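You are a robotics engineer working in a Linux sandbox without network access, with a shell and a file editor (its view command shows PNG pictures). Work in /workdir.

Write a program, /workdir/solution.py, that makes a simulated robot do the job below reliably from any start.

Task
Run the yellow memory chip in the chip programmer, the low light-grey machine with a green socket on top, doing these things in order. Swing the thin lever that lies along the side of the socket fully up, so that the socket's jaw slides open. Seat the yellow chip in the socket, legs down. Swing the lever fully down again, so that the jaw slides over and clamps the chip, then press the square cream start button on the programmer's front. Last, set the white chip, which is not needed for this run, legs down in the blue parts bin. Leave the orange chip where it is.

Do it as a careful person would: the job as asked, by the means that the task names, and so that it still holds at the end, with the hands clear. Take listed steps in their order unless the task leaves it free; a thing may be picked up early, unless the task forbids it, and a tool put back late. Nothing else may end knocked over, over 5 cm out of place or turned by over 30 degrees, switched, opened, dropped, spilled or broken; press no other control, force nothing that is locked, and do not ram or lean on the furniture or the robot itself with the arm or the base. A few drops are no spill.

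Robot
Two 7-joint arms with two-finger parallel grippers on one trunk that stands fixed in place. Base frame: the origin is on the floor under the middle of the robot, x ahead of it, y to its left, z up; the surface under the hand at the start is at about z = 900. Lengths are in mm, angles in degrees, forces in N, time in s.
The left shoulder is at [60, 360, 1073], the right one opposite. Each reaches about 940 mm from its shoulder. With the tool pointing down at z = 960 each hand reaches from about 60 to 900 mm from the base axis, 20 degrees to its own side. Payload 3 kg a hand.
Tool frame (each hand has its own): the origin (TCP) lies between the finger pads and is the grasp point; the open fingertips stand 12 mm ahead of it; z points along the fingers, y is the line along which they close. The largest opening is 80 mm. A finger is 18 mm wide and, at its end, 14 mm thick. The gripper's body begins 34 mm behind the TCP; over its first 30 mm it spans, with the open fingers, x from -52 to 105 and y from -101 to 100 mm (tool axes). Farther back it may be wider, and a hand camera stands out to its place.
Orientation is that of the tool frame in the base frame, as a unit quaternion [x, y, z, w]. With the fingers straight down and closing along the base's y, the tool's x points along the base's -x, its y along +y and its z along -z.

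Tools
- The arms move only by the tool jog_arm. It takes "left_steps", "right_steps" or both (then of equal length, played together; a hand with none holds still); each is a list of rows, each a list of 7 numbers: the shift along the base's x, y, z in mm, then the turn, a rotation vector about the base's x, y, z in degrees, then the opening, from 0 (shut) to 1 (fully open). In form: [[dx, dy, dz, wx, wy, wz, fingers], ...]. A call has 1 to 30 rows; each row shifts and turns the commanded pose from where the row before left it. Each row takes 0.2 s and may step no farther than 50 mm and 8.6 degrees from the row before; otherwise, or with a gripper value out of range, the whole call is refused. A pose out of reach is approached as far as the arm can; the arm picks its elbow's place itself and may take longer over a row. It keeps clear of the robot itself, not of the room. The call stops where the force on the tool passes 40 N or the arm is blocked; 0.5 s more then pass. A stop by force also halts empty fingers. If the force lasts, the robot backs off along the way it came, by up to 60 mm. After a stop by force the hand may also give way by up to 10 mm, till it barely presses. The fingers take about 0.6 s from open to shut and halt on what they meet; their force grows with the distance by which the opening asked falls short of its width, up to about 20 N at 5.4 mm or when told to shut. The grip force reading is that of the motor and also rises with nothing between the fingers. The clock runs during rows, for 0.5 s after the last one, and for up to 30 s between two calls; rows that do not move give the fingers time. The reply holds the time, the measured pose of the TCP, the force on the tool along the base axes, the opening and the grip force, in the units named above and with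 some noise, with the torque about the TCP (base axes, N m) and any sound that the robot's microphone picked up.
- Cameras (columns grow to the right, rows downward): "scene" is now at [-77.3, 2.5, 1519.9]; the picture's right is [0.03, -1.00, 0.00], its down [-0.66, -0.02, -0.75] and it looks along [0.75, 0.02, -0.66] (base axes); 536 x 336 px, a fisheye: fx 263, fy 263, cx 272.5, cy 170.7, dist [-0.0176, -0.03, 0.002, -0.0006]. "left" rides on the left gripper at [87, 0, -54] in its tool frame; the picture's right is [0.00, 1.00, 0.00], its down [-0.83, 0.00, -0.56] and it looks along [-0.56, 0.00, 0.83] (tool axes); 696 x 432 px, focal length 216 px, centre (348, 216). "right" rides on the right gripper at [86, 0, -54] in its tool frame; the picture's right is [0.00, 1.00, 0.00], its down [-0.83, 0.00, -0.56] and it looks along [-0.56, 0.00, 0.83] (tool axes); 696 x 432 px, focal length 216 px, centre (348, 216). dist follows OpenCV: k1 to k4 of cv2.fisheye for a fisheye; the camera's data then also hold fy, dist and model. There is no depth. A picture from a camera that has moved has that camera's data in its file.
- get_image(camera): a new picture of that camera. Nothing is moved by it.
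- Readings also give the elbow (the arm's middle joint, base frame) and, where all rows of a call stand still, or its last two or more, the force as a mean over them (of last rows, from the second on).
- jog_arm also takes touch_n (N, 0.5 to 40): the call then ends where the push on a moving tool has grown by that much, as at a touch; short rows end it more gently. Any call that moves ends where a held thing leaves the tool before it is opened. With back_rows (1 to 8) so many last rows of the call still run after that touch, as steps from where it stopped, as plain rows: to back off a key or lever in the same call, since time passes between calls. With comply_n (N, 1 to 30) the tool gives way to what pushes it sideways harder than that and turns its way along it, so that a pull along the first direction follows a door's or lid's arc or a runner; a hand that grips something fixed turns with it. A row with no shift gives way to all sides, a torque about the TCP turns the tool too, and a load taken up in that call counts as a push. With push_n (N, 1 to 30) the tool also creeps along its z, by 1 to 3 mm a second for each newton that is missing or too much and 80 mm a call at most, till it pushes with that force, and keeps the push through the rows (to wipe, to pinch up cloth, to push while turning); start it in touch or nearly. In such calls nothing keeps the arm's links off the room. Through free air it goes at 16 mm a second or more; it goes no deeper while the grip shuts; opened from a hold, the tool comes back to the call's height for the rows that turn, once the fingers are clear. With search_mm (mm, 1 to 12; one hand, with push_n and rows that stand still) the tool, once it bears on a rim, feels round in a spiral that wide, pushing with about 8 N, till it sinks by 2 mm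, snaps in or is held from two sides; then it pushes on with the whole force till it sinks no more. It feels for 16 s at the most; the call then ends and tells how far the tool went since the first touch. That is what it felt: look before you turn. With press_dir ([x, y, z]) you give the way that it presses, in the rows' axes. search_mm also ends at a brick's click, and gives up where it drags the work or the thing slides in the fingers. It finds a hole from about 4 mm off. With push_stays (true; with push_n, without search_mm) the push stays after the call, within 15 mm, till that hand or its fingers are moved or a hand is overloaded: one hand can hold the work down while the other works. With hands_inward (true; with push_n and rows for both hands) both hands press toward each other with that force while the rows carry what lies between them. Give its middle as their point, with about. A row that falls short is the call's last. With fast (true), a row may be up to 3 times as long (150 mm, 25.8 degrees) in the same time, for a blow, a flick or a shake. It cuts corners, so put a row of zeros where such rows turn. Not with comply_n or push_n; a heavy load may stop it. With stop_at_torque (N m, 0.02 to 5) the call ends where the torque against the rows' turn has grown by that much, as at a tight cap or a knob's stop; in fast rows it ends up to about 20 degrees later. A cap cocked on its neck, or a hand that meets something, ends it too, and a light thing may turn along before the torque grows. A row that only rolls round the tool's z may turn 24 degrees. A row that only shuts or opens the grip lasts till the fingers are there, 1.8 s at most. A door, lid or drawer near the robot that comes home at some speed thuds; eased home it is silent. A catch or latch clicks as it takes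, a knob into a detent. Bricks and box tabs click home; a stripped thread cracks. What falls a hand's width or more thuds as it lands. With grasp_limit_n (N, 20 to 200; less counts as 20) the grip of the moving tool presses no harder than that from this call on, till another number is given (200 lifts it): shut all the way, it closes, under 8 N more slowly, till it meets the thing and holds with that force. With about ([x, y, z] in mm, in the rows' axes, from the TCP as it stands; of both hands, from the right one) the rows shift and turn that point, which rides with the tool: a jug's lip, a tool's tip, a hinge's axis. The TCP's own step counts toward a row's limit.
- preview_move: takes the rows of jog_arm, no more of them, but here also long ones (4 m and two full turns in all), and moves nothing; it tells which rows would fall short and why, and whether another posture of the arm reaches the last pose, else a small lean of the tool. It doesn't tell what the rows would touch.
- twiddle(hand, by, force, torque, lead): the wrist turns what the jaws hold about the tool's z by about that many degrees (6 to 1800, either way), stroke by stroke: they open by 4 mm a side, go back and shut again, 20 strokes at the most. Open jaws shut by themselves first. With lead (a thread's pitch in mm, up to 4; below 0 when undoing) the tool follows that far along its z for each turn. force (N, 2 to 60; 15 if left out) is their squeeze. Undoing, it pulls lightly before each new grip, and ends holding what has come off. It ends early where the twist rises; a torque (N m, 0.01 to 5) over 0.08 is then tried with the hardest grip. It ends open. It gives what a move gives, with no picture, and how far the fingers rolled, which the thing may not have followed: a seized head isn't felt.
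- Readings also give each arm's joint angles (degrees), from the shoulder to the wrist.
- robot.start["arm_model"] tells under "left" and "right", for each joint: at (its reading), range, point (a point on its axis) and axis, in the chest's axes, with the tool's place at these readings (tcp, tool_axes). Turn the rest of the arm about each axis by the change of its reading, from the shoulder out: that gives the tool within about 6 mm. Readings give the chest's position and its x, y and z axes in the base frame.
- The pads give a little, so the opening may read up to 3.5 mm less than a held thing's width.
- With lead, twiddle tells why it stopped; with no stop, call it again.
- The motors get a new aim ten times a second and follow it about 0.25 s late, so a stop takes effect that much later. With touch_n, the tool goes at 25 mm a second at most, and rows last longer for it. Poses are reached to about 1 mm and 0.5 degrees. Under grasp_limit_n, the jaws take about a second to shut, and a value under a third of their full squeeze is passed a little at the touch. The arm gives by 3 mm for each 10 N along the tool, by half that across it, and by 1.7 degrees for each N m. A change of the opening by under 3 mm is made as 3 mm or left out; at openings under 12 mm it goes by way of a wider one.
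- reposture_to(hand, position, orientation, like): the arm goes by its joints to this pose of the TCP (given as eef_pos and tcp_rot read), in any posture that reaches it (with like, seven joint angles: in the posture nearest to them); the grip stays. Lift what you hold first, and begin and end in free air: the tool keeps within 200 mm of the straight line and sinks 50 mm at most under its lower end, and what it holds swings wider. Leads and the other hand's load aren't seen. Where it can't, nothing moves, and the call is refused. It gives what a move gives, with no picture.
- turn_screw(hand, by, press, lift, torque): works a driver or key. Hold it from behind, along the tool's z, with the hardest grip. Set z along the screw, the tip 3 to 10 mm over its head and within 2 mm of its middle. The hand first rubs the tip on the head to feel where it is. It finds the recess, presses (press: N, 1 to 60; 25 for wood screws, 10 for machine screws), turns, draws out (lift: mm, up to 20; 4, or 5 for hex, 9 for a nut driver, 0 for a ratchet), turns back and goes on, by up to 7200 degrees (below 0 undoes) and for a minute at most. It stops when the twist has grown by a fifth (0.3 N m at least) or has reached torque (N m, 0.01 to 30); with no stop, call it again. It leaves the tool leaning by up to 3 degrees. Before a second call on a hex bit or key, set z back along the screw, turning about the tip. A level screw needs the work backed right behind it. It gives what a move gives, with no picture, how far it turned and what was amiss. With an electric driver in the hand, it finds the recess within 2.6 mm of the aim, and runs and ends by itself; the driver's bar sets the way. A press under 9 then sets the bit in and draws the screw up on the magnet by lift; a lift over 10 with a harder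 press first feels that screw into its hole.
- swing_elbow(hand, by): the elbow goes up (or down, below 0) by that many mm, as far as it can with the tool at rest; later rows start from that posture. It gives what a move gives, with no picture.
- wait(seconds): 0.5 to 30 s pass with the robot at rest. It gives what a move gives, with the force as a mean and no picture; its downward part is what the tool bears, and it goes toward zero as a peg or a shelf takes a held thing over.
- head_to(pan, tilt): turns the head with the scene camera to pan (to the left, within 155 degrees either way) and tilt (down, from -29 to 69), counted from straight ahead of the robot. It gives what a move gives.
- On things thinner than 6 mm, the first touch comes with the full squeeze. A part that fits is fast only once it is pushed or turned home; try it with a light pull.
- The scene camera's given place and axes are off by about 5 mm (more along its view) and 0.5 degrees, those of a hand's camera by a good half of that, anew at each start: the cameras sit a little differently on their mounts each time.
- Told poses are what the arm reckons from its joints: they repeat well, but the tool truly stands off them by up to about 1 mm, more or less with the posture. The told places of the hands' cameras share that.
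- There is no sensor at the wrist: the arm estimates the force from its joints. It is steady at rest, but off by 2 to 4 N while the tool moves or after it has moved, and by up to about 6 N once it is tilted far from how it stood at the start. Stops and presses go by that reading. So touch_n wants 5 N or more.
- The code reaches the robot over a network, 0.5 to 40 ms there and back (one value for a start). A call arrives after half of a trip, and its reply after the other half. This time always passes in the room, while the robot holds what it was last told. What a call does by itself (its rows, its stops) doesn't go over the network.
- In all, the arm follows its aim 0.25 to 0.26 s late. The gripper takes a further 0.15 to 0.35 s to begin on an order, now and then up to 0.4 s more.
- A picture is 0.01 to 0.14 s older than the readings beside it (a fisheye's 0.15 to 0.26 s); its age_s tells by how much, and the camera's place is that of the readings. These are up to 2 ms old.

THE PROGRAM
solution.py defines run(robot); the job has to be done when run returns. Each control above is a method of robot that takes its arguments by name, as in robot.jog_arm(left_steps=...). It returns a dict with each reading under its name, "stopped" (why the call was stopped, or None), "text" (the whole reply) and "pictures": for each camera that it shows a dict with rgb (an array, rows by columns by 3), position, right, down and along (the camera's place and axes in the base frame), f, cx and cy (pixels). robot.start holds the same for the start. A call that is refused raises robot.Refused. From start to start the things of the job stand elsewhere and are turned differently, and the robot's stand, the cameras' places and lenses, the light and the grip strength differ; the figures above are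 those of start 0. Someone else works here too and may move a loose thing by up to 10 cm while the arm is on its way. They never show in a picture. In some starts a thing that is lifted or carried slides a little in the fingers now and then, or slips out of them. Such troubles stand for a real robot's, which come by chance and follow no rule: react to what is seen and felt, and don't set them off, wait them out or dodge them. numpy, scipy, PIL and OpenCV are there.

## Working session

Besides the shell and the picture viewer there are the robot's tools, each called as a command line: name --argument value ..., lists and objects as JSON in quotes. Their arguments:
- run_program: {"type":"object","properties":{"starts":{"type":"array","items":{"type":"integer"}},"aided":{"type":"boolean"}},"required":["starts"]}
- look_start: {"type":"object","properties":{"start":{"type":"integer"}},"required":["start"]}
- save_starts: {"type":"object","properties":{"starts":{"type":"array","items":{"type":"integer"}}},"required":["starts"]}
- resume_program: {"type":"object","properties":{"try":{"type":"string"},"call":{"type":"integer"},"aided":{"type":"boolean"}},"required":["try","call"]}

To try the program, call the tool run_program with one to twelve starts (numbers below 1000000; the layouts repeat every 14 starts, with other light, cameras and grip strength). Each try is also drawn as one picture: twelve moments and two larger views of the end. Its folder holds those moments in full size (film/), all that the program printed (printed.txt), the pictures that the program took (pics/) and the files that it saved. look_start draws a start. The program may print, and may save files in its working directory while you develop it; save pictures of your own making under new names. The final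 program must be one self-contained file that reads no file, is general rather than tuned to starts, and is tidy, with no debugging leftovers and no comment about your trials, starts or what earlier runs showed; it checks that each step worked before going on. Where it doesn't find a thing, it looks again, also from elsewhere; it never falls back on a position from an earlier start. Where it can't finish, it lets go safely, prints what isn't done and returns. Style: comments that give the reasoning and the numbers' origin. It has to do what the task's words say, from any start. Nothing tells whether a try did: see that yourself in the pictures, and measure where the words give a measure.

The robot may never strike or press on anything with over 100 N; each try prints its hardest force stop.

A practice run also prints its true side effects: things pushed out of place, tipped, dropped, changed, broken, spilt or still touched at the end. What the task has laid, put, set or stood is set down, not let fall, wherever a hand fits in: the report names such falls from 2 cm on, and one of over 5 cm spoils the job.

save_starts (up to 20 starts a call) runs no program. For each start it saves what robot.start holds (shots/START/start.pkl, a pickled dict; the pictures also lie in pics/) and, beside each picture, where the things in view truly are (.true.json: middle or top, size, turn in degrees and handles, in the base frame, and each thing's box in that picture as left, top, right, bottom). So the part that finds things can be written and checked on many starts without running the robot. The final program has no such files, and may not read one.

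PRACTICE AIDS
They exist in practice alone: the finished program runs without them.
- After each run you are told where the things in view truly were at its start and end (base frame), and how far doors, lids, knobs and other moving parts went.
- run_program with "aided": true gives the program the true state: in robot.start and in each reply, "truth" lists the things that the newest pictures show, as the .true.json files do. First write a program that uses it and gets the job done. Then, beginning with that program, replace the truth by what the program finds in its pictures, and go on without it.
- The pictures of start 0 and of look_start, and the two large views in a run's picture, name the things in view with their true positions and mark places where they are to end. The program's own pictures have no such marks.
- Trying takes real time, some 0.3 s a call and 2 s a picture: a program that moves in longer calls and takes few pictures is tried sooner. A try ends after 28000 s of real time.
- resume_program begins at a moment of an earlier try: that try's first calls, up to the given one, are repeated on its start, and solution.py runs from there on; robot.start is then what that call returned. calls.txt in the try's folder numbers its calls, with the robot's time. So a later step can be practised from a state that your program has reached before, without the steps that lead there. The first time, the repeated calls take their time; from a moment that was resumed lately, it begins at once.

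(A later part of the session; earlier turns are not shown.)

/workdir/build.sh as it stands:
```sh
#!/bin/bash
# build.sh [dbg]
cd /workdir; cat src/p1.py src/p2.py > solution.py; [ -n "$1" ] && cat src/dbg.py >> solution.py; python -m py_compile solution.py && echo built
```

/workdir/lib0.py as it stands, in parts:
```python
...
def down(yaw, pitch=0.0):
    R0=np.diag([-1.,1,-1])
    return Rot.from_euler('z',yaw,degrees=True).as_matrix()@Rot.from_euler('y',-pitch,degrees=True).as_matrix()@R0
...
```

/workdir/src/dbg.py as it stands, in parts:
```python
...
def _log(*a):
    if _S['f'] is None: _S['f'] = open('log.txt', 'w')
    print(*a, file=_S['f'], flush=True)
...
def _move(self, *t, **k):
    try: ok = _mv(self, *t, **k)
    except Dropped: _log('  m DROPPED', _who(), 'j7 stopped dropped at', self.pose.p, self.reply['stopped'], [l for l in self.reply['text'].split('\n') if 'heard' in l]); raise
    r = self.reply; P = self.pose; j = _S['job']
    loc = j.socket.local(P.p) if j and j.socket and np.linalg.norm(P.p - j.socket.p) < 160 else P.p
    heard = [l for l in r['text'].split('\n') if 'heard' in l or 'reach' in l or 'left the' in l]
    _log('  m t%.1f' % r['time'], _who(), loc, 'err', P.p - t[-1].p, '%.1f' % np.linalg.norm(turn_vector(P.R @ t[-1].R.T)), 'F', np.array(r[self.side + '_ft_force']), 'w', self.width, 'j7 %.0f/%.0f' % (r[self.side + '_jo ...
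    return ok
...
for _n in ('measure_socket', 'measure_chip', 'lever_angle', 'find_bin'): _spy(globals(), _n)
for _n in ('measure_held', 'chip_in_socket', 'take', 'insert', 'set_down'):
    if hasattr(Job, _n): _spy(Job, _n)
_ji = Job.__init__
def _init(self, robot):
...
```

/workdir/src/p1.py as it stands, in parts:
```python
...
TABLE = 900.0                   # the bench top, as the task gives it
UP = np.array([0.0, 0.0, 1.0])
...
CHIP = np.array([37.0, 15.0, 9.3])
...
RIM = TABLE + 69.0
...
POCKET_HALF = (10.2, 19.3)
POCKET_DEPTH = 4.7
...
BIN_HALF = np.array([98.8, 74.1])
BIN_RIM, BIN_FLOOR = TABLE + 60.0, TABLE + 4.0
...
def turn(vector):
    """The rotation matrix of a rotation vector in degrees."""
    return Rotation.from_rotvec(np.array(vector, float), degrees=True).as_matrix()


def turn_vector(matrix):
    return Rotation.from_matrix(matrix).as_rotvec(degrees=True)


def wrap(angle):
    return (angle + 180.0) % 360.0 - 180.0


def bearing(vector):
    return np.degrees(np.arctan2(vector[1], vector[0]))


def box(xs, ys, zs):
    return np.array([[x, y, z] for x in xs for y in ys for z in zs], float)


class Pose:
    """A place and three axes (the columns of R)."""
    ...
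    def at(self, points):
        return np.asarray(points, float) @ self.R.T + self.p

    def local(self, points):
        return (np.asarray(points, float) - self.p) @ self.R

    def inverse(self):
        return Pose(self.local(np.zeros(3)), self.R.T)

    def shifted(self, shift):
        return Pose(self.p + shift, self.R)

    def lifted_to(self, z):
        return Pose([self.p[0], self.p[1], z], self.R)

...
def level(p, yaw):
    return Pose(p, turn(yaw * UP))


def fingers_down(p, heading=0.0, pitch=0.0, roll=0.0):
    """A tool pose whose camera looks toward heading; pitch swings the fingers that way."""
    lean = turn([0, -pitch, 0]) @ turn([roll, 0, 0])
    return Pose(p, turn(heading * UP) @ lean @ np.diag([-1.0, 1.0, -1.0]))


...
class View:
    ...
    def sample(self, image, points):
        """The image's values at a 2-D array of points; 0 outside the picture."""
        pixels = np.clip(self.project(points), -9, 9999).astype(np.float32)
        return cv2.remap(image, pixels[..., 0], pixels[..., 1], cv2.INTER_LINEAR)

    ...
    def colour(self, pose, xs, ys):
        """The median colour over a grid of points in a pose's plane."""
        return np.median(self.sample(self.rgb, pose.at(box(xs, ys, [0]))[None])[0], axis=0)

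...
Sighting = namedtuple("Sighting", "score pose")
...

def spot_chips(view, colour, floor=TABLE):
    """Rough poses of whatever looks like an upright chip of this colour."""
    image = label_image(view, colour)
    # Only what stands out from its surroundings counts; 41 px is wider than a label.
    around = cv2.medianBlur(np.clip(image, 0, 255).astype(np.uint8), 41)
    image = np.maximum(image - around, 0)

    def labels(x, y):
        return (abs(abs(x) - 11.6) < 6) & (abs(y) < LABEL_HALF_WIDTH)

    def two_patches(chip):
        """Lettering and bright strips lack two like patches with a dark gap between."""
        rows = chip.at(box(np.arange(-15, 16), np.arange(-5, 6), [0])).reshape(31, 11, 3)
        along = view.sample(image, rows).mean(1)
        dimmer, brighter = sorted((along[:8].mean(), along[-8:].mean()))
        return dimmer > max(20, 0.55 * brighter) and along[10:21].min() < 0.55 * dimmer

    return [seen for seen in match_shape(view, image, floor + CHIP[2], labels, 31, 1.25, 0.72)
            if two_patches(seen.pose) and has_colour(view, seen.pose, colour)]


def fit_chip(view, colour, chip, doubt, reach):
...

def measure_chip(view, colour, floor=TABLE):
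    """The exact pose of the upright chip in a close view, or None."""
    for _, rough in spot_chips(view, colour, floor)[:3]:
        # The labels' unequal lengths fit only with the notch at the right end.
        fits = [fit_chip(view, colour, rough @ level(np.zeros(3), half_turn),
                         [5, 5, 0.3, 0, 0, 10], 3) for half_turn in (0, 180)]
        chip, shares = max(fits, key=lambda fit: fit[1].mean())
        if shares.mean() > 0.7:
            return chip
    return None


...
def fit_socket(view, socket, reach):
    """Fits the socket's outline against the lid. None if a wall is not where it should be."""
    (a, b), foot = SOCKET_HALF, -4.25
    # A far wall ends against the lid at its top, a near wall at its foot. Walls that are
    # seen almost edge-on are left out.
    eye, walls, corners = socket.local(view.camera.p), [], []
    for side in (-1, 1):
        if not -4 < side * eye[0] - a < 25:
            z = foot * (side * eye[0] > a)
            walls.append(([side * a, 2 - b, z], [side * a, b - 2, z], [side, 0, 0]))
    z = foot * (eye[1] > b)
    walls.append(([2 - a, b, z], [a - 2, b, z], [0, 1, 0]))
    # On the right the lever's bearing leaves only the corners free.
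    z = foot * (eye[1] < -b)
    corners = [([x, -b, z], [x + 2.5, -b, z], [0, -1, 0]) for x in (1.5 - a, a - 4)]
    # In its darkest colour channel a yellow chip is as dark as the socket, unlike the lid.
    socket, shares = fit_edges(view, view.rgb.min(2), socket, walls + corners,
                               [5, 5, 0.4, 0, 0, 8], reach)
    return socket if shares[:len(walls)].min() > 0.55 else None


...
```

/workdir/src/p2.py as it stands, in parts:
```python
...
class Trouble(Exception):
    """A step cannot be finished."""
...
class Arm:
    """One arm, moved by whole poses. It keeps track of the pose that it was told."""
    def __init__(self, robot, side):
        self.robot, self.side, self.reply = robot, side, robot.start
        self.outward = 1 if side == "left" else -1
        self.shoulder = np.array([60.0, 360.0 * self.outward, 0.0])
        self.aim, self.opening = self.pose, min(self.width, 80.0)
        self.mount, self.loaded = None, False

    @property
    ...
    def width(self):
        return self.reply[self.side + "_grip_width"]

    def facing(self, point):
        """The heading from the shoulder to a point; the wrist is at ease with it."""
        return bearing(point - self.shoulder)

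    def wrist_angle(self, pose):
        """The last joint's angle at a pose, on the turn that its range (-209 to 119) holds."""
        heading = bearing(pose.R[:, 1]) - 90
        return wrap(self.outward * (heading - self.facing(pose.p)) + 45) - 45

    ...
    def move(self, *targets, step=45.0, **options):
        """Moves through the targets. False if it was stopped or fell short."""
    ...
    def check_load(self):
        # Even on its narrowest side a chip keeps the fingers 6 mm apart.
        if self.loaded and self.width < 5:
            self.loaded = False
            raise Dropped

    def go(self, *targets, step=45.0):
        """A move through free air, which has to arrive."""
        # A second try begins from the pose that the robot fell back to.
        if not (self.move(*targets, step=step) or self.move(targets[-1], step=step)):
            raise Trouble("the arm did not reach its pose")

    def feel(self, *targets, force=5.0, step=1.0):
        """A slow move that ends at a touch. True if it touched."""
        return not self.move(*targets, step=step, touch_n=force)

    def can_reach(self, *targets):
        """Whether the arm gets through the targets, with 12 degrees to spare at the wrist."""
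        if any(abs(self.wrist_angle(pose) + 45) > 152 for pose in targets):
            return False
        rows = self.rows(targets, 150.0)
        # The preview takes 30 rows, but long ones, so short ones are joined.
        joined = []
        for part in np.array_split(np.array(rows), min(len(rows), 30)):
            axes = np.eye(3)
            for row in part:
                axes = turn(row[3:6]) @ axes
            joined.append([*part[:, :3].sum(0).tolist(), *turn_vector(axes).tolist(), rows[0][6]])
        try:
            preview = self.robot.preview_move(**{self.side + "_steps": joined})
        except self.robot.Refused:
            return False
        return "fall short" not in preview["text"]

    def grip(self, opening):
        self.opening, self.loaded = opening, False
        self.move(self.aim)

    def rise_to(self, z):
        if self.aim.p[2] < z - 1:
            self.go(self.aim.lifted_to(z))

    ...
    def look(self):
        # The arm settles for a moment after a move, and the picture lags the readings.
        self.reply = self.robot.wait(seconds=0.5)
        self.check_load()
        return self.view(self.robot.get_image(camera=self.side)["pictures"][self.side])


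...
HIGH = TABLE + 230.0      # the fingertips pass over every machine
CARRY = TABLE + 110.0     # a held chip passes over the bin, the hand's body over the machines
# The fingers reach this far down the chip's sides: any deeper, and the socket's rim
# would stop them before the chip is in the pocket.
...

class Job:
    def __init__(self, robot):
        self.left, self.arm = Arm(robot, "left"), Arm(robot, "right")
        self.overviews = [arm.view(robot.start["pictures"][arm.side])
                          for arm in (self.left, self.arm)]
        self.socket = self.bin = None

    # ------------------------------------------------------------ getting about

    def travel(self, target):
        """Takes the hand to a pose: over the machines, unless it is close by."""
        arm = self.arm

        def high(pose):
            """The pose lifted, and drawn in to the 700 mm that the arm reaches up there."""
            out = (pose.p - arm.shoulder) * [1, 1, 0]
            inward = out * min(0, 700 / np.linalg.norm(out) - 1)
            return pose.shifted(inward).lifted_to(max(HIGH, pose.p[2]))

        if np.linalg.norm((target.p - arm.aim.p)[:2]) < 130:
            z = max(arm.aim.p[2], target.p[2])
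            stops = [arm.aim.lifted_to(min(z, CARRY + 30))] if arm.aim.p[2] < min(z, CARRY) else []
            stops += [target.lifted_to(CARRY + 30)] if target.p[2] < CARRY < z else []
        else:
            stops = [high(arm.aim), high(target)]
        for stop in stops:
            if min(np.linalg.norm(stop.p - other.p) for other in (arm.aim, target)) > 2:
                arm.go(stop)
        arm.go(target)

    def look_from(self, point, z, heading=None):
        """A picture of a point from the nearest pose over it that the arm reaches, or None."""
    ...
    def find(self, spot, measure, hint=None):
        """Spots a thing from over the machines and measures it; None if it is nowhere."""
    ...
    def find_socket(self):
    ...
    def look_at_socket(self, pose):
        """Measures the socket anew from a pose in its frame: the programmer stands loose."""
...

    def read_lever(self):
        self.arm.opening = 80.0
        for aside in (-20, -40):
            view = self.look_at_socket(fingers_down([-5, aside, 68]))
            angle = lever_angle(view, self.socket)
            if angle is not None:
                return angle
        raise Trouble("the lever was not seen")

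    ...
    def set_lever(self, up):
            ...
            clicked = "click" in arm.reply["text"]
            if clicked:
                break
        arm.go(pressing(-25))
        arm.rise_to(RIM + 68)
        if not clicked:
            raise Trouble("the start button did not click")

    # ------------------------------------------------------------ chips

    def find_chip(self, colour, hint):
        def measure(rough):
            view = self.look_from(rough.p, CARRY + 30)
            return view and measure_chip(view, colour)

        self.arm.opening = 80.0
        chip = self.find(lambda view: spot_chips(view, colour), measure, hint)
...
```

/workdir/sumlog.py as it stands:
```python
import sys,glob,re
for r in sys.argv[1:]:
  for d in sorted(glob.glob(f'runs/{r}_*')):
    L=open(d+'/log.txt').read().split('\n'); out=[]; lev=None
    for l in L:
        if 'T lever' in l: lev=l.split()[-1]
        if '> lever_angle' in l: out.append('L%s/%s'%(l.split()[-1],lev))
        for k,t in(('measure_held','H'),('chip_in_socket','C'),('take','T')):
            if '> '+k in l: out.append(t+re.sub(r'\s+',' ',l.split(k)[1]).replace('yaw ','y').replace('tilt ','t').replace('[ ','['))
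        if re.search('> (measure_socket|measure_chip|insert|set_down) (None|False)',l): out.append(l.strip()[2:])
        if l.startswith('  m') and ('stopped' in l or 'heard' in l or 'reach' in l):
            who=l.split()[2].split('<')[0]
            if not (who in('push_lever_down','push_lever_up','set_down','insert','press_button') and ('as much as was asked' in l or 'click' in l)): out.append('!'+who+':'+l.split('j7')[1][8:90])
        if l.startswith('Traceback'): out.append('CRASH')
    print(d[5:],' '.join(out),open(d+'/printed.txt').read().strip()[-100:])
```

```bash
cd /workdir && cp src/p2.py src/p2_old.py && python - <<'E'
s=open('src/p2.py').read()

# ---- Arm
s=s.replace('''        self.mount, self.loaded = None, False
''','''        self.mount = None
        self.held = None   # the pose of the chip in the fingers, in the tool frame
''')
s=s.replace('''        # Even on its narrowest side a chip keeps the fingers 6 mm apart.
        if self.loaded and self.width < 5:
            self.loaded = False
            raise Dropped
''','''        # Even on its narrowest side a chip keeps the fingers 6 mm apart.
        if self.held and (self.width < 5 or "left the tool" in (self.reply["stopped"] or "")):
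            self.held = None
            raise Dropped
''')
s=s.replace('''        # A second try begins from the pose that the robot fell back to.
        if not (self.move(*targets, step=step) or self.move(targets[-1], step=step)):
            raise Trouble("the arm did not reach its pose")
''','''        if not self.move(*targets, step=step):
            # A second try begins from the pose that the robot fell back to.
            self.raise_elbow()
            if not self.move(targets[-1], step=step):
                raise Trouble("the arm did not reach its pose")

    def raise_elbow(self):
        """Near the trunk the elbow swings aside; left there, it costs reach later on."""
        elbow = turn(-self.facing(self.pose.p) * UP) @ (self.reply[self.side + "_elbow"] - self.shoulder)
        if abs(elbow[1]) > 60:
            self.reply = self.robot.swing_elbow(hand=self.side, by=200)
            self.check_load()
''')
s=s.replace('''        self.opening, self.loaded = opening, False
''','''        self.opening, self.held = opening, None
''')
a=s.index('# The fingers reach this far down'); b=s.index('class Job:')
s=s[:a]+'''LID = RIM - 5.0
FINGERTIP = 12.0
# How far the fingers reach down a chip's sides: for the socket, whose rim would stop
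# them before the chip is in the pocket, and otherwise, 3 mm short of the legs' ends.
SOCKET_BITE, FULL_BITE = 4.7, 6.3

# Pitch, roll and twist of the hand on a chip, the plainest first. A pitch brings a far or
# near chip into reach, a roll lifts one end of the hand's body over an obstacle, and a
# twist turns it away from one.
LEANS = sorted(box((0, 12, -12, 24, -22), (0, 7, -7, 14, -14, 21, -21), (0, 12, -12, 24, -24)),
               key=lambda lean: np.abs(lean) @ [1.0, 1.6, 1.2])


def grasp_of(chip, heading, bite, pitch=0, roll=0):
    """The tool's pose on a chip; at heading 0 or 180 it closes across the chip's width."""
    # A leaning hand is held higher, or its lower finger would meet the bench.
    rise = 0.22 * abs(roll) + 0.05 * abs(pitch)
    tip = fingers_down([0, 0, rise - bite], heading, pitch, roll)
    return chip @ tip @ Pose([0, 0, -FINGERTIP])


def hand_points(opening):
    """Points on the hand's underside, in the tool frame."""
    gap = opening / 2
    return np.vstack([box((-12, 12), np.linspace(-101, 101, 41), [-34]),     # body
                      box((-14, 14), (-101, 101), (-44, -54, -64)),
                      box((-52, -41, -30), (-18, 0, 18), [-44]),             # block behind it
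                      box((75, 85, 95, 105), (-18, 0, 18), [-47]),           # camera
                      box((-9, 9), (-gap - 14, gap + 14), (6, -7)),          # fingers
                      box((-10, 10), (-gap - 21, gap + 21), [-20])])


def gap_to_box(points, pose, half):
    """The distance of the nearest point from a box; below 0 inside it."""
    over = np.abs(pose.local(points)) - half
    return (np.linalg.norm(np.maximum(over, 0), axis=1) + np.minimum(over.max(1), 0)).min()


def is_bare(view, point, chip):
    """Whether the bench within 45 mm of a point looks like that around the chip."""
    bench = view.colour(chip.lifted_to(TABLE), (-35, -30, 30, 35), np.arange(-30, 31, 5))
    points = point + box(*[np.arange(-45, 46, 3)] * 2, [0])
    points = points[np.linalg.norm((points - chip.p)[:, :2], axis=1) > 32][None]
    ratio = view.sample(view.rgb, points)[0] / bench
    # Shadows darken all colours alike.
    alike = (np.ptp(ratio, axis=1) < 0.2) & (abs(ratio.mean(1) - 1) < 0.35)
    return np.mean(alike & (view.sample(view.clear, points)[0] > 0)) > 0.98


'''+s[b:]

s=s.replace('''        self.socket = self.bin = None

''','''        self.socket = self.bin = None
        self.bench = None    # a picture and a chip's pose in it, which show what bare bench is
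        self.blocked = []    # grasps that the arm did not get down to
        self.to_do = []

''')
s=s.replace('''            stops = [high(arm.aim), high(target)]
        for stop in stops:
            if min(np.linalg.norm(stop.p - other.p) for other in (arm.aim, target)) > 2:
                arm.go(stop)
''','''            stops = [high(arm.aim), high(target)]
        for stop in stops:
            if min(np.linalg.norm(stop.p - other.p) for other in (arm.aim, target)) > 2:
                arm.go(stop)
                arm.raise_elbow()
''')
a=s.index('    # ------------------------------------------------------------ chips')
s=s[:a]+'''    # ------------------------------------------------------------ handling chips

    def in_bin(self, point):
        return self.bin is not None and np.all(np.abs(self.bin.local(point)[:2]) < BIN_HALF - 5)

    def clearance(self, tool, opening):
        """The hand's distance at this pose from the bin's walls and the programmer."""
        points = tool.at(hand_points(opening))
        gaps = [gap_to_box(points, self.socket @ CASE, CASE_HALF)]
        for wall, half in BIN_WALLS if self.bin else []:
            gaps.append(gap_to_box(points, self.bin @ wall, half))
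        return min(gaps)

    def measure_chip(self, view, colour, rough):
        if rough.p[2] > LID:
            return measure_chip(view, colour, LID, askew=True)
        return measure_chip(view, colour, BIN_FLOOR if self.in_bin(rough.p) else TABLE)

    def find_chip(self, colour, hint):
        def spot(view):
            seen = spot_chips(view, colour, TABLE)
            if np.linalg.norm(view.tool.p - self.socket.p) < 400:
                seen += [sighting for sighting in spot_chips(view, colour, LID)
                         if gap_to_box([sighting.pose.p], self.socket @ CASE, CASE_HALF) < 12]
            return sorted(seen, key=lambda sighting: -sighting.score)

        def measure(rough):
            view = self.look_from(rough.p, rough.p[2] + 130)
            return view and self.measure_chip(view, colour, rough)

        self.arm.opening = 80.0
        chip = self.find(spot, measure, hint)
        if chip is None:
            raise Trouble(f"the {colour} chip was not found")
        if chip.p[2] < BIN_RIM and not self.in_bin(chip.p):
            self.bench = self.overviews[-1], chip
        return chip

    def grasp_for(self, chip, headings, bite, leans=LEANS):
        """A free and reachable tool pose on the chip, at one of the headings; or None."""
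        arm, previews = self.arm, 0
        for pitch, roll, twist in leans:
            # Only a grip across the width turns the chip square to the fingers.
            poses = [grasp_of(chip, heading + twist, bite, pitch, roll) for heading in headings
                     if twist == 0 or heading % 180 == 0]
            for pose in sorted(poses, key=lambda pose: abs(arm.wrist_angle(pose) + 45)):
                span = np.abs(chip.R[:, :2].T @ pose.R[:, 1]) @ CHIP[:2]
                tried = any(np.linalg.norm(pose.p - other.p) < 15
                            and np.linalg.norm(turn_vector(pose.R @ other.R.T)) < 10
                            for other in self.blocked)
                if not tried and self.clearance(pose, span + 12) > 3.5 and previews < 60:
                    previews += 1
                    if arm.can_reach(pose):
                        return pose
        return None

    def take(self, colour, chip, grasp):
        """Grips the chip and lifts it. False if that failed."""
        arm = self.arm
        arm.opening = 80.0
        above = max(grasp.p[2] + 50, BIN_RIM + 20)
        self.travel(grasp.lifted_to(above))
        # A last look, in case someone has moved it or the bin.
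        view = arm.look()
        self.bin = find_bin(view) or self.bin
        now = self.measure_chip(view, colour, chip)
        if now is None or np.linalg.norm(now.p - chip.p) > 5 or abs(wrap(now.yaw - chip.yaw)) > 6:
            return False
        grasp = now @ chip.inverse() @ grasp
        closing = now.R.T @ grasp.R[:, 1]
        arm.opening = np.abs(closing[:2]) @ CHIP[:2] + 12
        arm.go(grasp.lifted_to(above))
        if not arm.feel(grasp.shifted(8 * UP), step=5.0, force=8.0):
            # The arm stands up to 2 mm off its aim, which would be a third of the bite.
            arm.feel(grasp.shifted(arm.aim.p - arm.pose.p), step=2.0, force=8.0)
        if arm.pose.p[2] < grasp.p[2] + 2:
            opening = arm.opening
            arm.grip(0.0)
            # The fingers turn the chip square to them and draw it to their middle.
            held = arm.pose.inverse() @ now @ level(np.zeros(3), (bearing(closing) + 45) % 90 - 45)
            # The pads give, so the opening may read up to 3.5 mm under the width.
            if -5 < arm.width - np.abs(held.R[1, :2]) @ CHIP[:2] < 4:
                arm.held = held.shifted([0, -held.p[1], 0])
                arm.go(arm.aim.lifted_to(max(CARRY, above + 10)), step=20.0)
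                arm.raise_elbow()
                return True
            arm.grip(opening)
        else:
            self.blocked.append(grasp)
        arm.rise_to(max(CARRY, above))
        return False

    def set_down(self, chip):
        """Lowers the held chip to a pose, by touch, and lets go. False if it met something."""
        arm = self.arm
        tool = chip @ arm.held.inverse()
        arm.go(tool.lifted_to(max(arm.aim.p[2], CARRY)), step=30.0)
        if not arm.feel(tool.shifted(9 * UP), step=5.0, force=8.0):
            arm.feel(tool.shifted(-3 * UP))
        # A chip that has slid in the fingers touches down that much sooner.
        if arm.pose.p[2] < tool.p[2] + 9:
            arm.grip(arm.width + 12)
        arm.rise_to(CARRY)
        return arm.held is None

    def free_places(self, held):
        """Poses on bare bench where a chip held so can be set down and then gripped upright."""
        arm, (view, chip) = self.arm, self.bench
        shifts = sorted(box(*[np.arange(-280, 281, 20)] * 2, [0]), key=np.linalg.norm)
        for point in chip.lifted_to(TABLE).p + shifts:
            if (320 < np.linalg.norm((point - arm.shoulder)[:2]) < 700
                    and not self.in_bin(point) and is_bare(view, point, chip)):
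                for spin in sorted(range(-150, 181, 30), key=abs):
                    place = level(point + CHIP[2] * UP, chip.yaw + spin)
                    tools = place @ held.inverse(), grasp_of(place, 180, SOCKET_BITE)
                    if all(self.clearance(tool, 50) > 20 and abs(arm.wrist_angle(tool) + 45) < 125
                           for tool in tools) and all(map(arm.can_reach, tools)):
                        yield place
                        break

    def put_aside(self):
        """Sets the held chip down on bare bench."""
        tried = []
        for place in self.free_places(self.arm.held) if self.bench else []:
            if all(np.linalg.norm(place.p - other) > 70 for other in tried):
                tried.append(place.p)
                if self.set_down(place):
                    return
                if len(tried) == 3:
                    break
        raise Trouble("there is no free place to set the chip down")

    # ------------------------------------------------------------ the yellow chip

    def measure_held(self, view):
        """Where the yellow chip sits in the fingers now, as it may have slid; or None."""
        fits = [fit_chip(view, "yellow", view.tool @ self.arm.held.shifted([slid, 0, 0]),
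                         [6, 0.5, 1.0, 2, 8, 1.5], 6) for slid in (0, -4, 4, -8, 8)]
        chip, shares = max(fits, key=lambda fit: fit[1].mean())
        return view.tool.inverse() @ chip if shares.mean() > 0.7 else None

    def insert(self):
        """Puts the held chip into the pocket and lets go. False if it is still in the hand."""
        arm = self.arm

        def tool_at(gap, height, tilt):
            """The chip's left end this far from the left wall and over the rim, and dipped."""
            # The lid says NOTCH RIGHT.
            end = Pose([0, POCKET_HALF[1] - gap, height], turn([-tilt, 0, 0]) @ turn(-90 * UP))
            return self.socket @ end @ Pose([CHIP[0] / 2, 0, CHIP[2]]) @ arm.held.inverse()

        # From 50 mm up the chip hides nothing of the socket. The hand turns while it is
        # still in front of the machines.
        over = self.socket.inverse() @ tool_at(0.8, 48, 0)
        if np.linalg.norm((arm.aim.p - self.socket.p)[:2]) > 130:
            arm.go((self.socket @ over.shifted([-220, 0, 0])).lifted_to(CARRY), step=30.0)
            arm.raise_elbow()
            arm.go(self.socket @ over, step=30.0)
        held = self.measure_held(self.look_at_socket(over))
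        if held is None:
            return False
        arm.held = held
        # The pocket is only 1.6 mm longer than the chip. So one end dips in well short of
        # its wall and slides up to it, and then the other end comes down.
        arm.go(tool_at(3, 7, 8))
        if not arm.feel(tool_at(3, -2.5, 8)):
            arm.move(*[tool_at(-0.3, -2.5, tilt) for tilt in (8, 4, 2, 0)], step=1.0)
            arm.feel(tool_at(0.6, -POCKET_DEPTH - 2, 0))
            arm.grip(CHIP[1] + 10)
        arm.rise_to(RIM + 68)
        return arm.held is None

    def is_seated(self):
        """Whether the yellow chip stands on the pocket's floor, with its notch to the right."""
        self.arm.opening = 80.0
        view = self.look_at_socket(fingers_down([0, 0, 68], 90))
        seated = self.socket @ level([0, 0, CHIP[2] - POCKET_DEPTH], -90)
        chip, shares = fit_chip(view, "yellow", seated, [2, 2, 1.5, 3, 6, 3], 6)
        # Legs that rest on the rim lift a corner by the pocket's whole depth.
        corners = seated.local(chip.at(box((-18, 18), (-7, 7), [0])))
        return shares.mean() > 0.7 and corners[:, 2].max() < 0.6 * POCKET_DEPTH

    def seat_yellow(self):
        arm, hint = self.arm, None
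        for _ in range(10):
            chip = self.find_chip("yellow", hint)
            try:
                # With the notch toward the camera, the camera ends up over the lever and
                # not beside the tall machine on the other side.
                grasp = self.grasp_for(chip, [180], SOCKET_BITE, [(0, 0, 0)])
                if grasp:
                    if self.take("yellow", chip, grasp) and (self.insert() or self.insert()):
                        if self.is_seated():
                            return
                else:
                    # Any other grip serves to move it to where that one is possible.
                    grasp = self.grasp_for(chip, (0, 90, 180, 270), FULL_BITE)
                    if grasp is None:
                        raise Trouble("the yellow chip lies where the hand cannot grip it")
                    self.take("yellow", chip, grasp)
                if arm.held:
                    self.put_aside()
            except Dropped:
                print("The yellow chip slipped out of the fingers.")
            hint = arm.pose.p
        raise Trouble("the yellow chip did not go into the socket")

    # ------------------------------------------------------------ the white chip

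    def find_bin(self):
        def spot(view):
            return [Sighting(1.0, pose) for pose in [find_bin(view)] if pose]

        self.bin = self.find(spot, lambda pose: pose, self.bin and self.bin.p)
        if self.bin is None:
            raise Trouble("the bin was not found")

    def place_in_bin(self):
        """The held chip's pose on the bin's floor that leaves the hand the most room."""
        arm = self.arm

        def merit(chip):
            tool = chip @ arm.held.inverse()
            wrist = arm.wrist_angle(tool)
            return (min(self.clearance(tool, arm.width + 12), 10) - 0.02 * abs(wrist - arm.wrist_angle(arm.aim))
                    - 100 * (abs(wrist + 45) > 135))

        # The hand is longer than the bin: upright, it fits in only along a diagonal.
        depth = BIN_FLOOR + CHIP[2] - BIN_RIM
        return max((self.bin @ level([x, 0, depth], yaw)
                    for x in (0, -25, 25) for yaw in range(0, 360, 3)), key=merit)

    def lower_into_bin(self):
        arm = self.arm
        for _ in range(4):
            tool = self.place_in_bin() @ arm.held.inverse()
            arm.go(tool.lifted_to(CARRY + 30), step=30.0)
            # The hand comes down only after it has seen that the bin is still under it.
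            seen = find_bin(arm.look())
            if seen is None:
                self.find_bin()
                continue
            moved, self.bin = np.linalg.norm(seen.p - self.bin.p), seen
            if moved < 25 and self.set_down(self.place_in_bin()):
                return
        raise Trouble("the hand did not get down into the bin")

    def bin_white(self):
        arm, hint, set_down = self.arm, None, False
        self.find_bin()
        for _ in range(8):
            chip = self.find_chip("white", hint)
            if set_down and self.in_bin(chip.p):
                return
            grasp, set_down = self.grasp_for(chip, (0, 90, 180, 270), FULL_BITE), False
            if grasp is None:
                raise Trouble("the white chip lies where the hand cannot grip it")
            try:
                if self.take("white", chip, grasp):
                    self.lower_into_bin()
                    set_down = True
            except Dropped:
                print("The white chip slipped out of the fingers.")
            hint = arm.pose.p
        raise Trouble("the white chip did not get into the bin")

    # ------------------------------------------------------------ the whole

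    def get_ready(self):
        # The left hand is not needed, and may stand over the right one's work.
        self.left.go(fingers_down(self.left.shoulder + [480, -20, HIGH + 70]))
        for view in self.overviews:
            self.bin = find_bin(view) or self.bin
        self.find_socket()

    def run(self):
        steps = [("swing the lever up", lambda: self.set_lever(up=True)),
                 ("seat the yellow chip", self.seat_yellow),
                 ("swing the lever down", lambda: self.set_lever(up=False)),
                 ("press the start button", self.press_button),
                 ("set the white chip in the bin", self.bin_white)]
        self.to_do = [name for name, _ in steps]
        self.get_ready()
        for name, step in steps:
            step()
            self.to_do.remove(name)

    def clear_hands(self):
        if self.arm.held:
            self.arm.rise_to(CARRY)
            self.put_aside()
        self.arm.move(self.arm.aim.lifted_to(max(HIGH, self.arm.aim.p[2])))


def run(robot):
    job = Job(robot)
    for part in (job.run, job.clear_hands):
        try:
            part()
        except (Trouble, Dropped, robot.Refused) as trouble:
            print("Trouble:", trouble)
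    if job.to_do:
        print("Not done:", "; ".join(job.to_do))
'''
s=s.replace('''    def can_reach(self, *targets):
        """Whether the arm gets through the targets, with 12 degrees to spare at the wrist."""
        if any(abs(self.wrist_angle(pose) + 45) > 152 for pose in targets):
            return False
        rows = self.rows(targets, 150.0)
''','''    def can_reach(self, pose):
        """Whether the arm gets down to a pose, with 20 degrees and 15 mm to spare."""
        if abs(self.wrist_angle(pose) + 45) > 144:
            return False
        out = (pose.p - self.shoulder) * [1, 1, 0]
        radius = np.linalg.norm(out)
        spare = pose.shifted(out / radius * (15 if radius > 500 else -15))
        rows = self.rows([pose.shifted(80 * UP), pose, spare], 150.0)
''')
s=s.replace('''    def read_lever(self):
        self.arm.opening''','''    def read_lever(self):
        self.arm.opening''')
open('src/p2.py','w').write(s)

s=open('src/p1.py').read()
s=s.replace('''def measure_chip(view, colour, floor=TABLE):
    """The exact pose of the upright chip in a close view, or None."""
    for _, rough in spot_chips(view, colour, floor)[:3]:
        # The labels' unequal lengths fit only with the notch at the right end.
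        fits = [fit_chip(view, colour, rough @ level(np.zeros(3), half_turn),
                         [5, 5, 0.3, 0, 0, 10], 3) for half_turn in (0, 180)]
''','''def measure_chip(view, colour, floor, askew=False):
    """The exact pose of the upright chip in a close view, or None."""
    doubt = [5, 5, 3, 5, 5, 10] if askew else [5, 5, 0.3, 0, 0, 10]
    for _, rough in spot_chips(view, colour, floor)[:3]:
        # The labels' unequal lengths fit only with the notch at the right end.
        fits = [fit_chip(view, colour, rough @ level(np.zeros(3), half_turn), doubt, 3)
                for half_turn in (0, 180)]
''')
s=s.replace('def spot_chips(view, colour, floor=TABLE):','def spot_chips(view, colour, floor):')
s=s.replace('eye, walls, corners = socket.local(view.camera.p), [], []','eye, walls = socket.local(view.camera.p), []')
open('src/p1.py','w').write(s)
s=open('src/p2.py').read()
s=s.replace('''LID = RIM - 5.0
''','''LID = RIM - 5.0
# Obstacles as boxes: the programmer's case in the socket frame, the walls in the bin's.
CASE, CASE_HALF = Pose([12, 0, -37]), np.array([89, 90, 32])
BIN_WALLS = [(Pose([*(side * (BIN_HALF - 1) * axis), -30]), [*np.where(axis, 1, BIN_HALF), 30])
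             for axis in np.eye(2) for side in (-1, 1)]
''')
open('src/p2.py','w').write(s)

s=open('src/dbg.py').read()
s=s.replace("'j7 %.0f/%.0f' % (r[self.side + '_joint angles'][6], self.wrist_angle(P))","'j7 %.0f/%.0f' % (r[self.side + '_joint angles'][6], self.wrist_angle(P)), 'J%.0f,%.0f,%.0f' % tuple(r[self.side + '_joint angles'][:3])")
s=s.replace("for _n in ('measure_held', 'chip_in_socket', 'take', 'insert', 'set_down'):","for _n in ('measure_held', 'is_seated', 'take', 'insert', 'set_down', 'grasp_for', 'place_in_bin'):")
s=s.replace("_ji = Job.__init__","""_re = Arm.raise_elbow
def _raise(self):
    r = self.reply; _re(self)
    if r is not self.reply: _log('  swing', np.array(r['right_joint angles']), '->', np.array(self.reply['right_joint angles']), 'err', self.pose.p - self.aim.p, 't', r['time'], self.reply['time'], self.reply['stopped'])
Arm.raise_elbow = _raise
_ji = Job.__init__""")
open('src/dbg.py','w').write(s)
s=open('sumlog.py').read()
s=s.replace("('chip_in_socket','C')","('is_seated','C')").replace("        if l.startswith('Traceback')","        if l.startswith('  swing'): out.append('sw')\n        if l.startswith('Traceback')").replace("(measure_socket|measure_chip|insert|set_down) (None|False)","(measure_socket|measure_chip|insert|set_down|grasp_for) (None|False)").replace("[-100:]","[-200:]")
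open('sumlog.py','w').write(s)
E
./build.sh dbg
```

```text
built
```

run_program --starts '[6,7,10,11]' --aided true

```text
start 6: the program ran to its end; ended at 170 s after 122 calls; force stops 0; side effects: none; picture: runs/011_start6/film.png
truly, at the start (base frame, mm): socket lever middle [696.0, -682.0, 972.0], turned to 85.0 degrees (shut 0.0, open 85.0); boot memory chip middle [354.0, -288.0, 905.0], turned 96.0 degrees; chip socket top [743.0, -671.0, 964.0], turned -135.0 degrees; chip programmer start button middle [645.0, -664.0, 933.0], slid to -0.0 (shut 0.0, open 3.0); blank memory chip middle [671.0, 31.0, 905.0], turned 147.0 degrees; parts bin top [619.0, -123.0, 904.0], turned -149.0 degrees; rechargeable cell middle [261.0, -692.0, 907.0], turned -135.0 degrees; rechargeable cell middle [288.0, -718.0, 907.0], turned -135.0 degrees; test memory chip middle [619.0, -343.0, 905.0], turned -135.0 degrees; air nozzle middle [343.0, -746.0, 913.0], turned -135.0 degrees; air nozzle middle [308.0, -781.0, 913.0], turned -135.0 degrees; cell charger start button middle [525.0, -806.0, 933.0], slid to -0.0 (shut 0.0, open 3.0); chip eraser start button middle [755.0, -463.0, 933.0], slid to -0.0 (shut 0.0, open 3.0)
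truly, at the end (base frame, mm): socket lever middle [696.0, -684.0, 972.0], turned to 84.9 degrees (shut 0.0, open 85.0); boot memory chip middle [742.0, -671.0, 969.0], turned -134.0 degrees; chip socket top [743.0, -673.0, 964.0], turned -134.0 degrees; chip programmer start button middle [645.0, -667.0, 933.0], slid to -0.0 (shut 0.0, open 3.0); blank memory chip middle [599.0, -137.0, 909.0], turned -179.0 degrees; parts bin top [623.0, -123.0, 904.0], turned -149.0 degrees; test memory chip middle [619.0, -343.0, 905.0], turned -135.0 degrees; resistor substrate middle [795.0, -251.0, 909.0], turned -135.0 degrees; resistor substrate middle [840.0, -206.0, 909.0], turned -135.0 degrees; black work tray top [863.0, -184.0, 903.0], turned -135.0 degrees; resistor substrate middle [885.0, -161.0, 909.0], turned -135.0 degrees; resistor substrate middle [931.0, -116.0, 909.0], turned -135.0 degrees; resistance tester start button middle [907.0, -311.0, 933.0], slid to -0.0 (shut 0.0, open 3.0); chip eraser start button middle [755.0, -463.0, 933.0], slid to -0.0 (shut 0.0, open 3.0); eraser drawer middle [840.0, -465.0, 973.0], slid to 0.0 (shut 0.0, open 115.0)
truly, parts that move: socket lever turns from 0 (shut) to 85 (open) degrees: 85 at the start, -0 to 85 on the way, 84.9 at the end; chip programmer start button slides from 0 (shut) to 3 (open) mm: -0 at the start, -0 to 3 on the way, -0 at the end; cell charger start button slides from 0 (shut) to 3 (open) mm: -0 at the start, -0 to -0 on the way, -0 at the end; chip eraser start button slides from 0 (shut) to 3 (open) mm: -0 at the start, -0 to -0 on the way, -0 at the end; socket jaw slides from 0 (shut) to 4 (open) mm: 4.3 at the start, -0 to 4.3 on the way, 4.3 at the end; eraser drawer slides from 0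 (shut) to 115 (open) mm: 0 at the start, 0 to 0 on the way, 0 at the end; trim stage start button slides from 0 (shut) to 3 (open) mm: -0 at the start, -0 to -0 on the way, -0 at the end; resistance tester start button slides from 0 (shut) to 3 (open) mm: -0 at the start, -0 to -0 on the way, -0 at the end

start 7: the program ran to its end; ended at 172 s after 122 calls; force stops 0; side effects: none; picture: runs/011_start7/film.png
truly, at the start (base frame, mm): socket lever middle [695.0, -682.0, 972.0], turned to 85.0 degrees (shut 0.0, open 85.0); boot memory chip middle [354.0, -283.0, 905.0], turned -135.0 degrees; chip socket top [742.0, -672.0, 964.0], turned -135.0 degrees; chip programmer start button middle [645.0, -665.0, 933.0], slid to -0.0 (shut 0.0, open 3.0); blank memory chip middle [652.0, 6.0, 905.0], turned 11.0 degrees; parts bin top [517.0, -227.0, 904.0], turned -82.0 degrees; circuit board middle [209.0, -803.0, 905.0], turned -135.0 degrees; rechargeable cell middle [261.0, -692.0, 907.0], turned -135.0 degrees; rechargeable cell middle [288.0, -718.0, 907.0], turned -135.0 degrees; air nozzle middle [308.0, -781.0, 913.0], turned -135.0 degrees; ultrasonic bath start button middle [312.0, -905.0, 933.0], slid to -0.0 (shut 0.0, open 3.0); air nozzle middle [343.0, -746.0, 913.0], turned -135.0 degrees; flux brush middle [283.0, -877.0, 905.0], turned -135.0 degrees; bath cup middle [417.0, -926.0, 1001.0], turned -45.0 degrees; sponge middle [110.0, -951.0, 916.0]; ultrasonic bath middle [417.0, -926.0, 954.0], turned -45.0 degrees
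truly, at the end (base frame, mm): socket lever middle [695.0, -684.0, 972.0], turned to 84.9 degrees (shut 0.0, open 85.0); boot memory chip middle [741.0, -671.0, 969.0], turned -134.0 degrees; chip socket top [742.0, -673.0, 964.0], turned -134.0 degrees; chip programmer start button middle [644.0, -667.0, 933.0], slid to -0.0 (shut 0.0, open 3.0); blank memory chip middle [515.0, -224.0, 909.0], turned -48.0 degrees; parts bin top [517.0, -227.0, 904.0], turned -81.0 degrees; test memory chip middle [619.0, -343.0, 905.0], turned -135.0 degrees; resistor substrate middle [795.0, -252.0, 909.0], turned -135.0 degrees; chip eraser start button middle [754.0, -463.0, 933.0], slid to -0.0 (shut 0.0, open 3.0); resistor substrate middle [840.0, -206.0, 909.0], turned -135.0 degrees; black work tray top [863.0, -184.0, 903.0], turned -135.0 degrees; eraser drawer middle [840.0, -465.0, 973.0], slid to 0.0 (shut 0.0, open 115.0); resistor substrate middle [885.0, -161.0, 909.0], turned -135.0 degrees
truly, parts that move: socket lever turns from 0 (shut) to 85 (open) degrees: 85 at the start, 0 to 85 on the way, 84.9 at the end; chip programmer start button slides from 0 (shut) to 3 (open) mm: -0 at the start, -0 to 3 on the way, -0 at the end; ultrasonic bath start button slides from 0 (shut) to 3 (open) mm: -0 at the start, -0 to -0 on the way, -0 at the end; socket jaw slides from 0 (shut) to 4 (open) mm: 4.3 at the start, 0 to 4.3 on the way, 4.3 at the end; chip eraser start button slides from 0 (shut) to 3 (open) mm: -0 at the start, -0 to -0 on the way, -0 at the end; eraser drawer slides from 0 (shut) to 115 (open) mm: 0 at the start, 0 to 0 on the way, 0 at the end; cell charger start button slides from 0 (shut) to 3 (open) mm: -0 at the start, -0 to -0 on the way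, -0 at the end; resistance tester start button slides from 0 (shut) to 3 (open) mm: -0 at the start, -0 to -0 on the way, -0 at the end

start 10: the program ran to its end; ended at 202 s after 150 calls; force stops 0; side effects: none; picture: runs/011_start10/film.png
truly, at the start (base frame, mm): boot memory chip middle [311.0, -298.0, 905.0], turned 79.0 degrees; chip socket top [707.0, -707.0, 964.0], turned -135.0 degrees; chip programmer start button middle [610.0, -700.0, 933.0], slid to -0.0 (shut 0.0, open 3.0); blank memory chip middle [622.0, -14.0, 905.0], turned -45.0 degrees; parts bin top [514.0, -272.0, 904.0], turned 41.0 degrees; air nozzle middle [308.0, -781.0, 913.0], turned -135.0 degrees; rechargeable cell middle [226.0, -727.0, 907.0], turned -135.0 degrees; test memory chip middle [584.0, -378.0, 905.0], turned -135.0 degrees; rechargeable cell middle [253.0, -754.0, 907.0], turned -135.0 degrees; cell charger start button middle [490.0, -841.0, 933.0], slid to -0.0 (shut 0.0, open 3.0); resistor substrate middle [760.0, -287.0, 909.0], turned -135.0 degrees; air nozzle middle [273.0, -817.0, 913.0], turned -135.0 degrees; chip eraser start button middle [719.0, -498.0, 933.0], slid to -0.0 (shut 0.0, open 3.0); resistor substrate middle [805.0, -242.0, 909.0], turned -135.0 degrees; socket jaw middle [714.0, -713.0, 967.0], slid to 4.3 (shut 0.0, open 4.0); black work tray top [827.0, -219.0, 903.0], turned -135.0 degrees
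truly, at the end (base frame, mm): boot memory chip middle [707.0, -707.0, 969.0], turned -134.0 degrees; chip socket top [708.0, -709.0, 964.0], turned -134.0 degrees; chip programmer start button middle [610.0, -703.0, 933.0], slid to -0.0 (shut 0.0, open 3.0); blank memory chip middle [516.0, -273.0, 909.0], turned -106.0 degrees; parts bin top [514.0, -272.0, 904.0], turned 41.0 degrees; test memory chip middle [584.0, -378.0, 905.0], turned -135.0 degrees; resistor substrate middle [760.0, -287.0, 909.0], turned -135.0 degrees; chip eraser start button middle [719.0, -498.0, 933.0], slid to -0.0 (shut 0.0, open 3.0); resistor substrate middle [805.0, -242.0, 909.0], turned -135.0 degrees; black work tray top [827.0, -219.0, 903.0], turned -135.0 degrees; eraser drawer middle [805.0, -500.0, 973.0], slid to 0.0 (shut 0.0, open 115.0); resistor substrate middle [850.0, -196.0, 909.0], turned -135.0 degrees; resistance tester start button middle [871.0, -346.0, 933.0], slid to -0.0 (shut 0.0, open 3.0); chip eraser middle [835.0, -530.0, 967.0], turned -45.0 degrees
truly, parts that move: chip programmer start button slides from 0 (shut) to 3 (open) mm: -0 at the start, -0 to 3 on the way, -0 at the end; cell charger start button slides from 0 (shut) to 3 (open) mm: -0 at the start, -0 to -0 on the way, -0 at the end; chip eraser start button slides from 0 (shut) to 3 (open) mm: -0 at the start, -0 to -0 on the way, -0 at the end; socket jaw slides from 0 (shut) to 4 (open) mm: 4.3 at the start, -0 to 4.3 on the way, 4.3 at the end; eraser drawer slides from 0 (shut) to 115 (open) mm: 0 at the start, 0 to 0 on the way, 0 at the end; socket lever turns from 0 (shut) to 85 (open) degrees: 85 at the start, -0 to 85 on the way, 84.9 at the end; resistance tester start button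 slides from 0 (shut) to 3 (open) mm: -0 at the start, -0 to -0 on the way, -0 at the end; trim stage start button slides from 0 (shut) to 3 (open) mm: -0 at the start, -0 to -0 on the way, -0 at the end

start 11: the program ran to its end; ended at 203 s after 147 calls; force stops 0; side effects: none; picture: runs/011_start11/film.png
truly, at the start (base frame, mm): socket lever middle [660.0, -717.0, 972.0], turned to 85.0 degrees (shut 0.0, open 85.0); boot memory chip middle [313.0, -296.0, 905.0], turned -140.0 degrees; chip socket top [707.0, -707.0, 964.0], turned -135.0 degrees; chip programmer start button middle [610.0, -700.0, 933.0], slid to -0.0 (shut 0.0, open 3.0); blank memory chip middle [622.0, -14.0, 905.0], turned -45.0 degrees; parts bin top [463.0, -314.0, 904.0], turned 56.0 degrees; test memory chip middle [584.0, -378.0, 905.0], turned -135.0 degrees; chip eraser start button middle [719.0, -498.0, 933.0], slid to -0.0 (shut 0.0, open 3.0)
truly, at the end (base frame, mm): socket lever middle [660.0, -719.0, 972.0], turned to 84.9 degrees (shut 0.0, open 85.0); boot memory chip middle [706.0, -706.0, 969.0], turned -134.0 degrees; chip socket top [707.0, -708.0, 964.0], turned -134.0 degrees; chip programmer start button middle [610.0, -702.0, 933.0], slid to -0.0 (shut 0.0, open 3.0); blank memory chip middle [462.0, -315.0, 909.0], turned -91.0 degrees; parts bin top [463.0, -314.0, 904.0], turned 56.0 degrees; test memory chip middle [584.0, -378.0, 905.0], turned -135.0 degrees; chip eraser start button middle [719.0, -498.0, 933.0], slid to -0.0 (shut 0.0, open 3.0); resistor substrate middle [760.0, -287.0, 909.0], turned -135.0 degrees; resistor substrate middle [805.0, -242.0, 909.0], turned -135.0 degrees; eraser drawer middle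 [805.0, -500.0, 973.0], slid to 0.0 (shut 0.0, open 115.0); black work tray top [827.0, -219.0, 903.0], turned -135.0 degrees
truly, parts that move: socket lever turns from 0 (shut) to 85 (open) degrees: 85 at the start, -0 to 85 on the way, 84.9 at the end; chip programmer start button slides from 0 (shut) to 3 (open) mm: -0 at the start, -0 to 3 on the way, -0 at the end; chip eraser start button slides from 0 (shut) to 3 (open) mm: -0 at the start, -0 to -0 on the way, -0 at the end; socket jaw slides from 0 (shut) to 4 (open) mm: 4.3 at the start, -0 to 4.3 on the way, 4.3 at the end; eraser drawer slides from 0 (shut) to 115 (open) mm: 0 at the start, 0 to 0 on the way, 0 at the end; cell charger start button slides from 0 (shut) to 3 (open) mm: -0 at the start, -0 to -0 on the way, -0 at the end; resistance tester start button slides from 0 (shut) to 3 (open) mm: -0 at the start, -0 to -0 on the way, -0 at the end; trim stage start button slides from 0 (shut) to 3 (open) mm: -0 at the start, -0 to -0 on the way, -0 at the end
```

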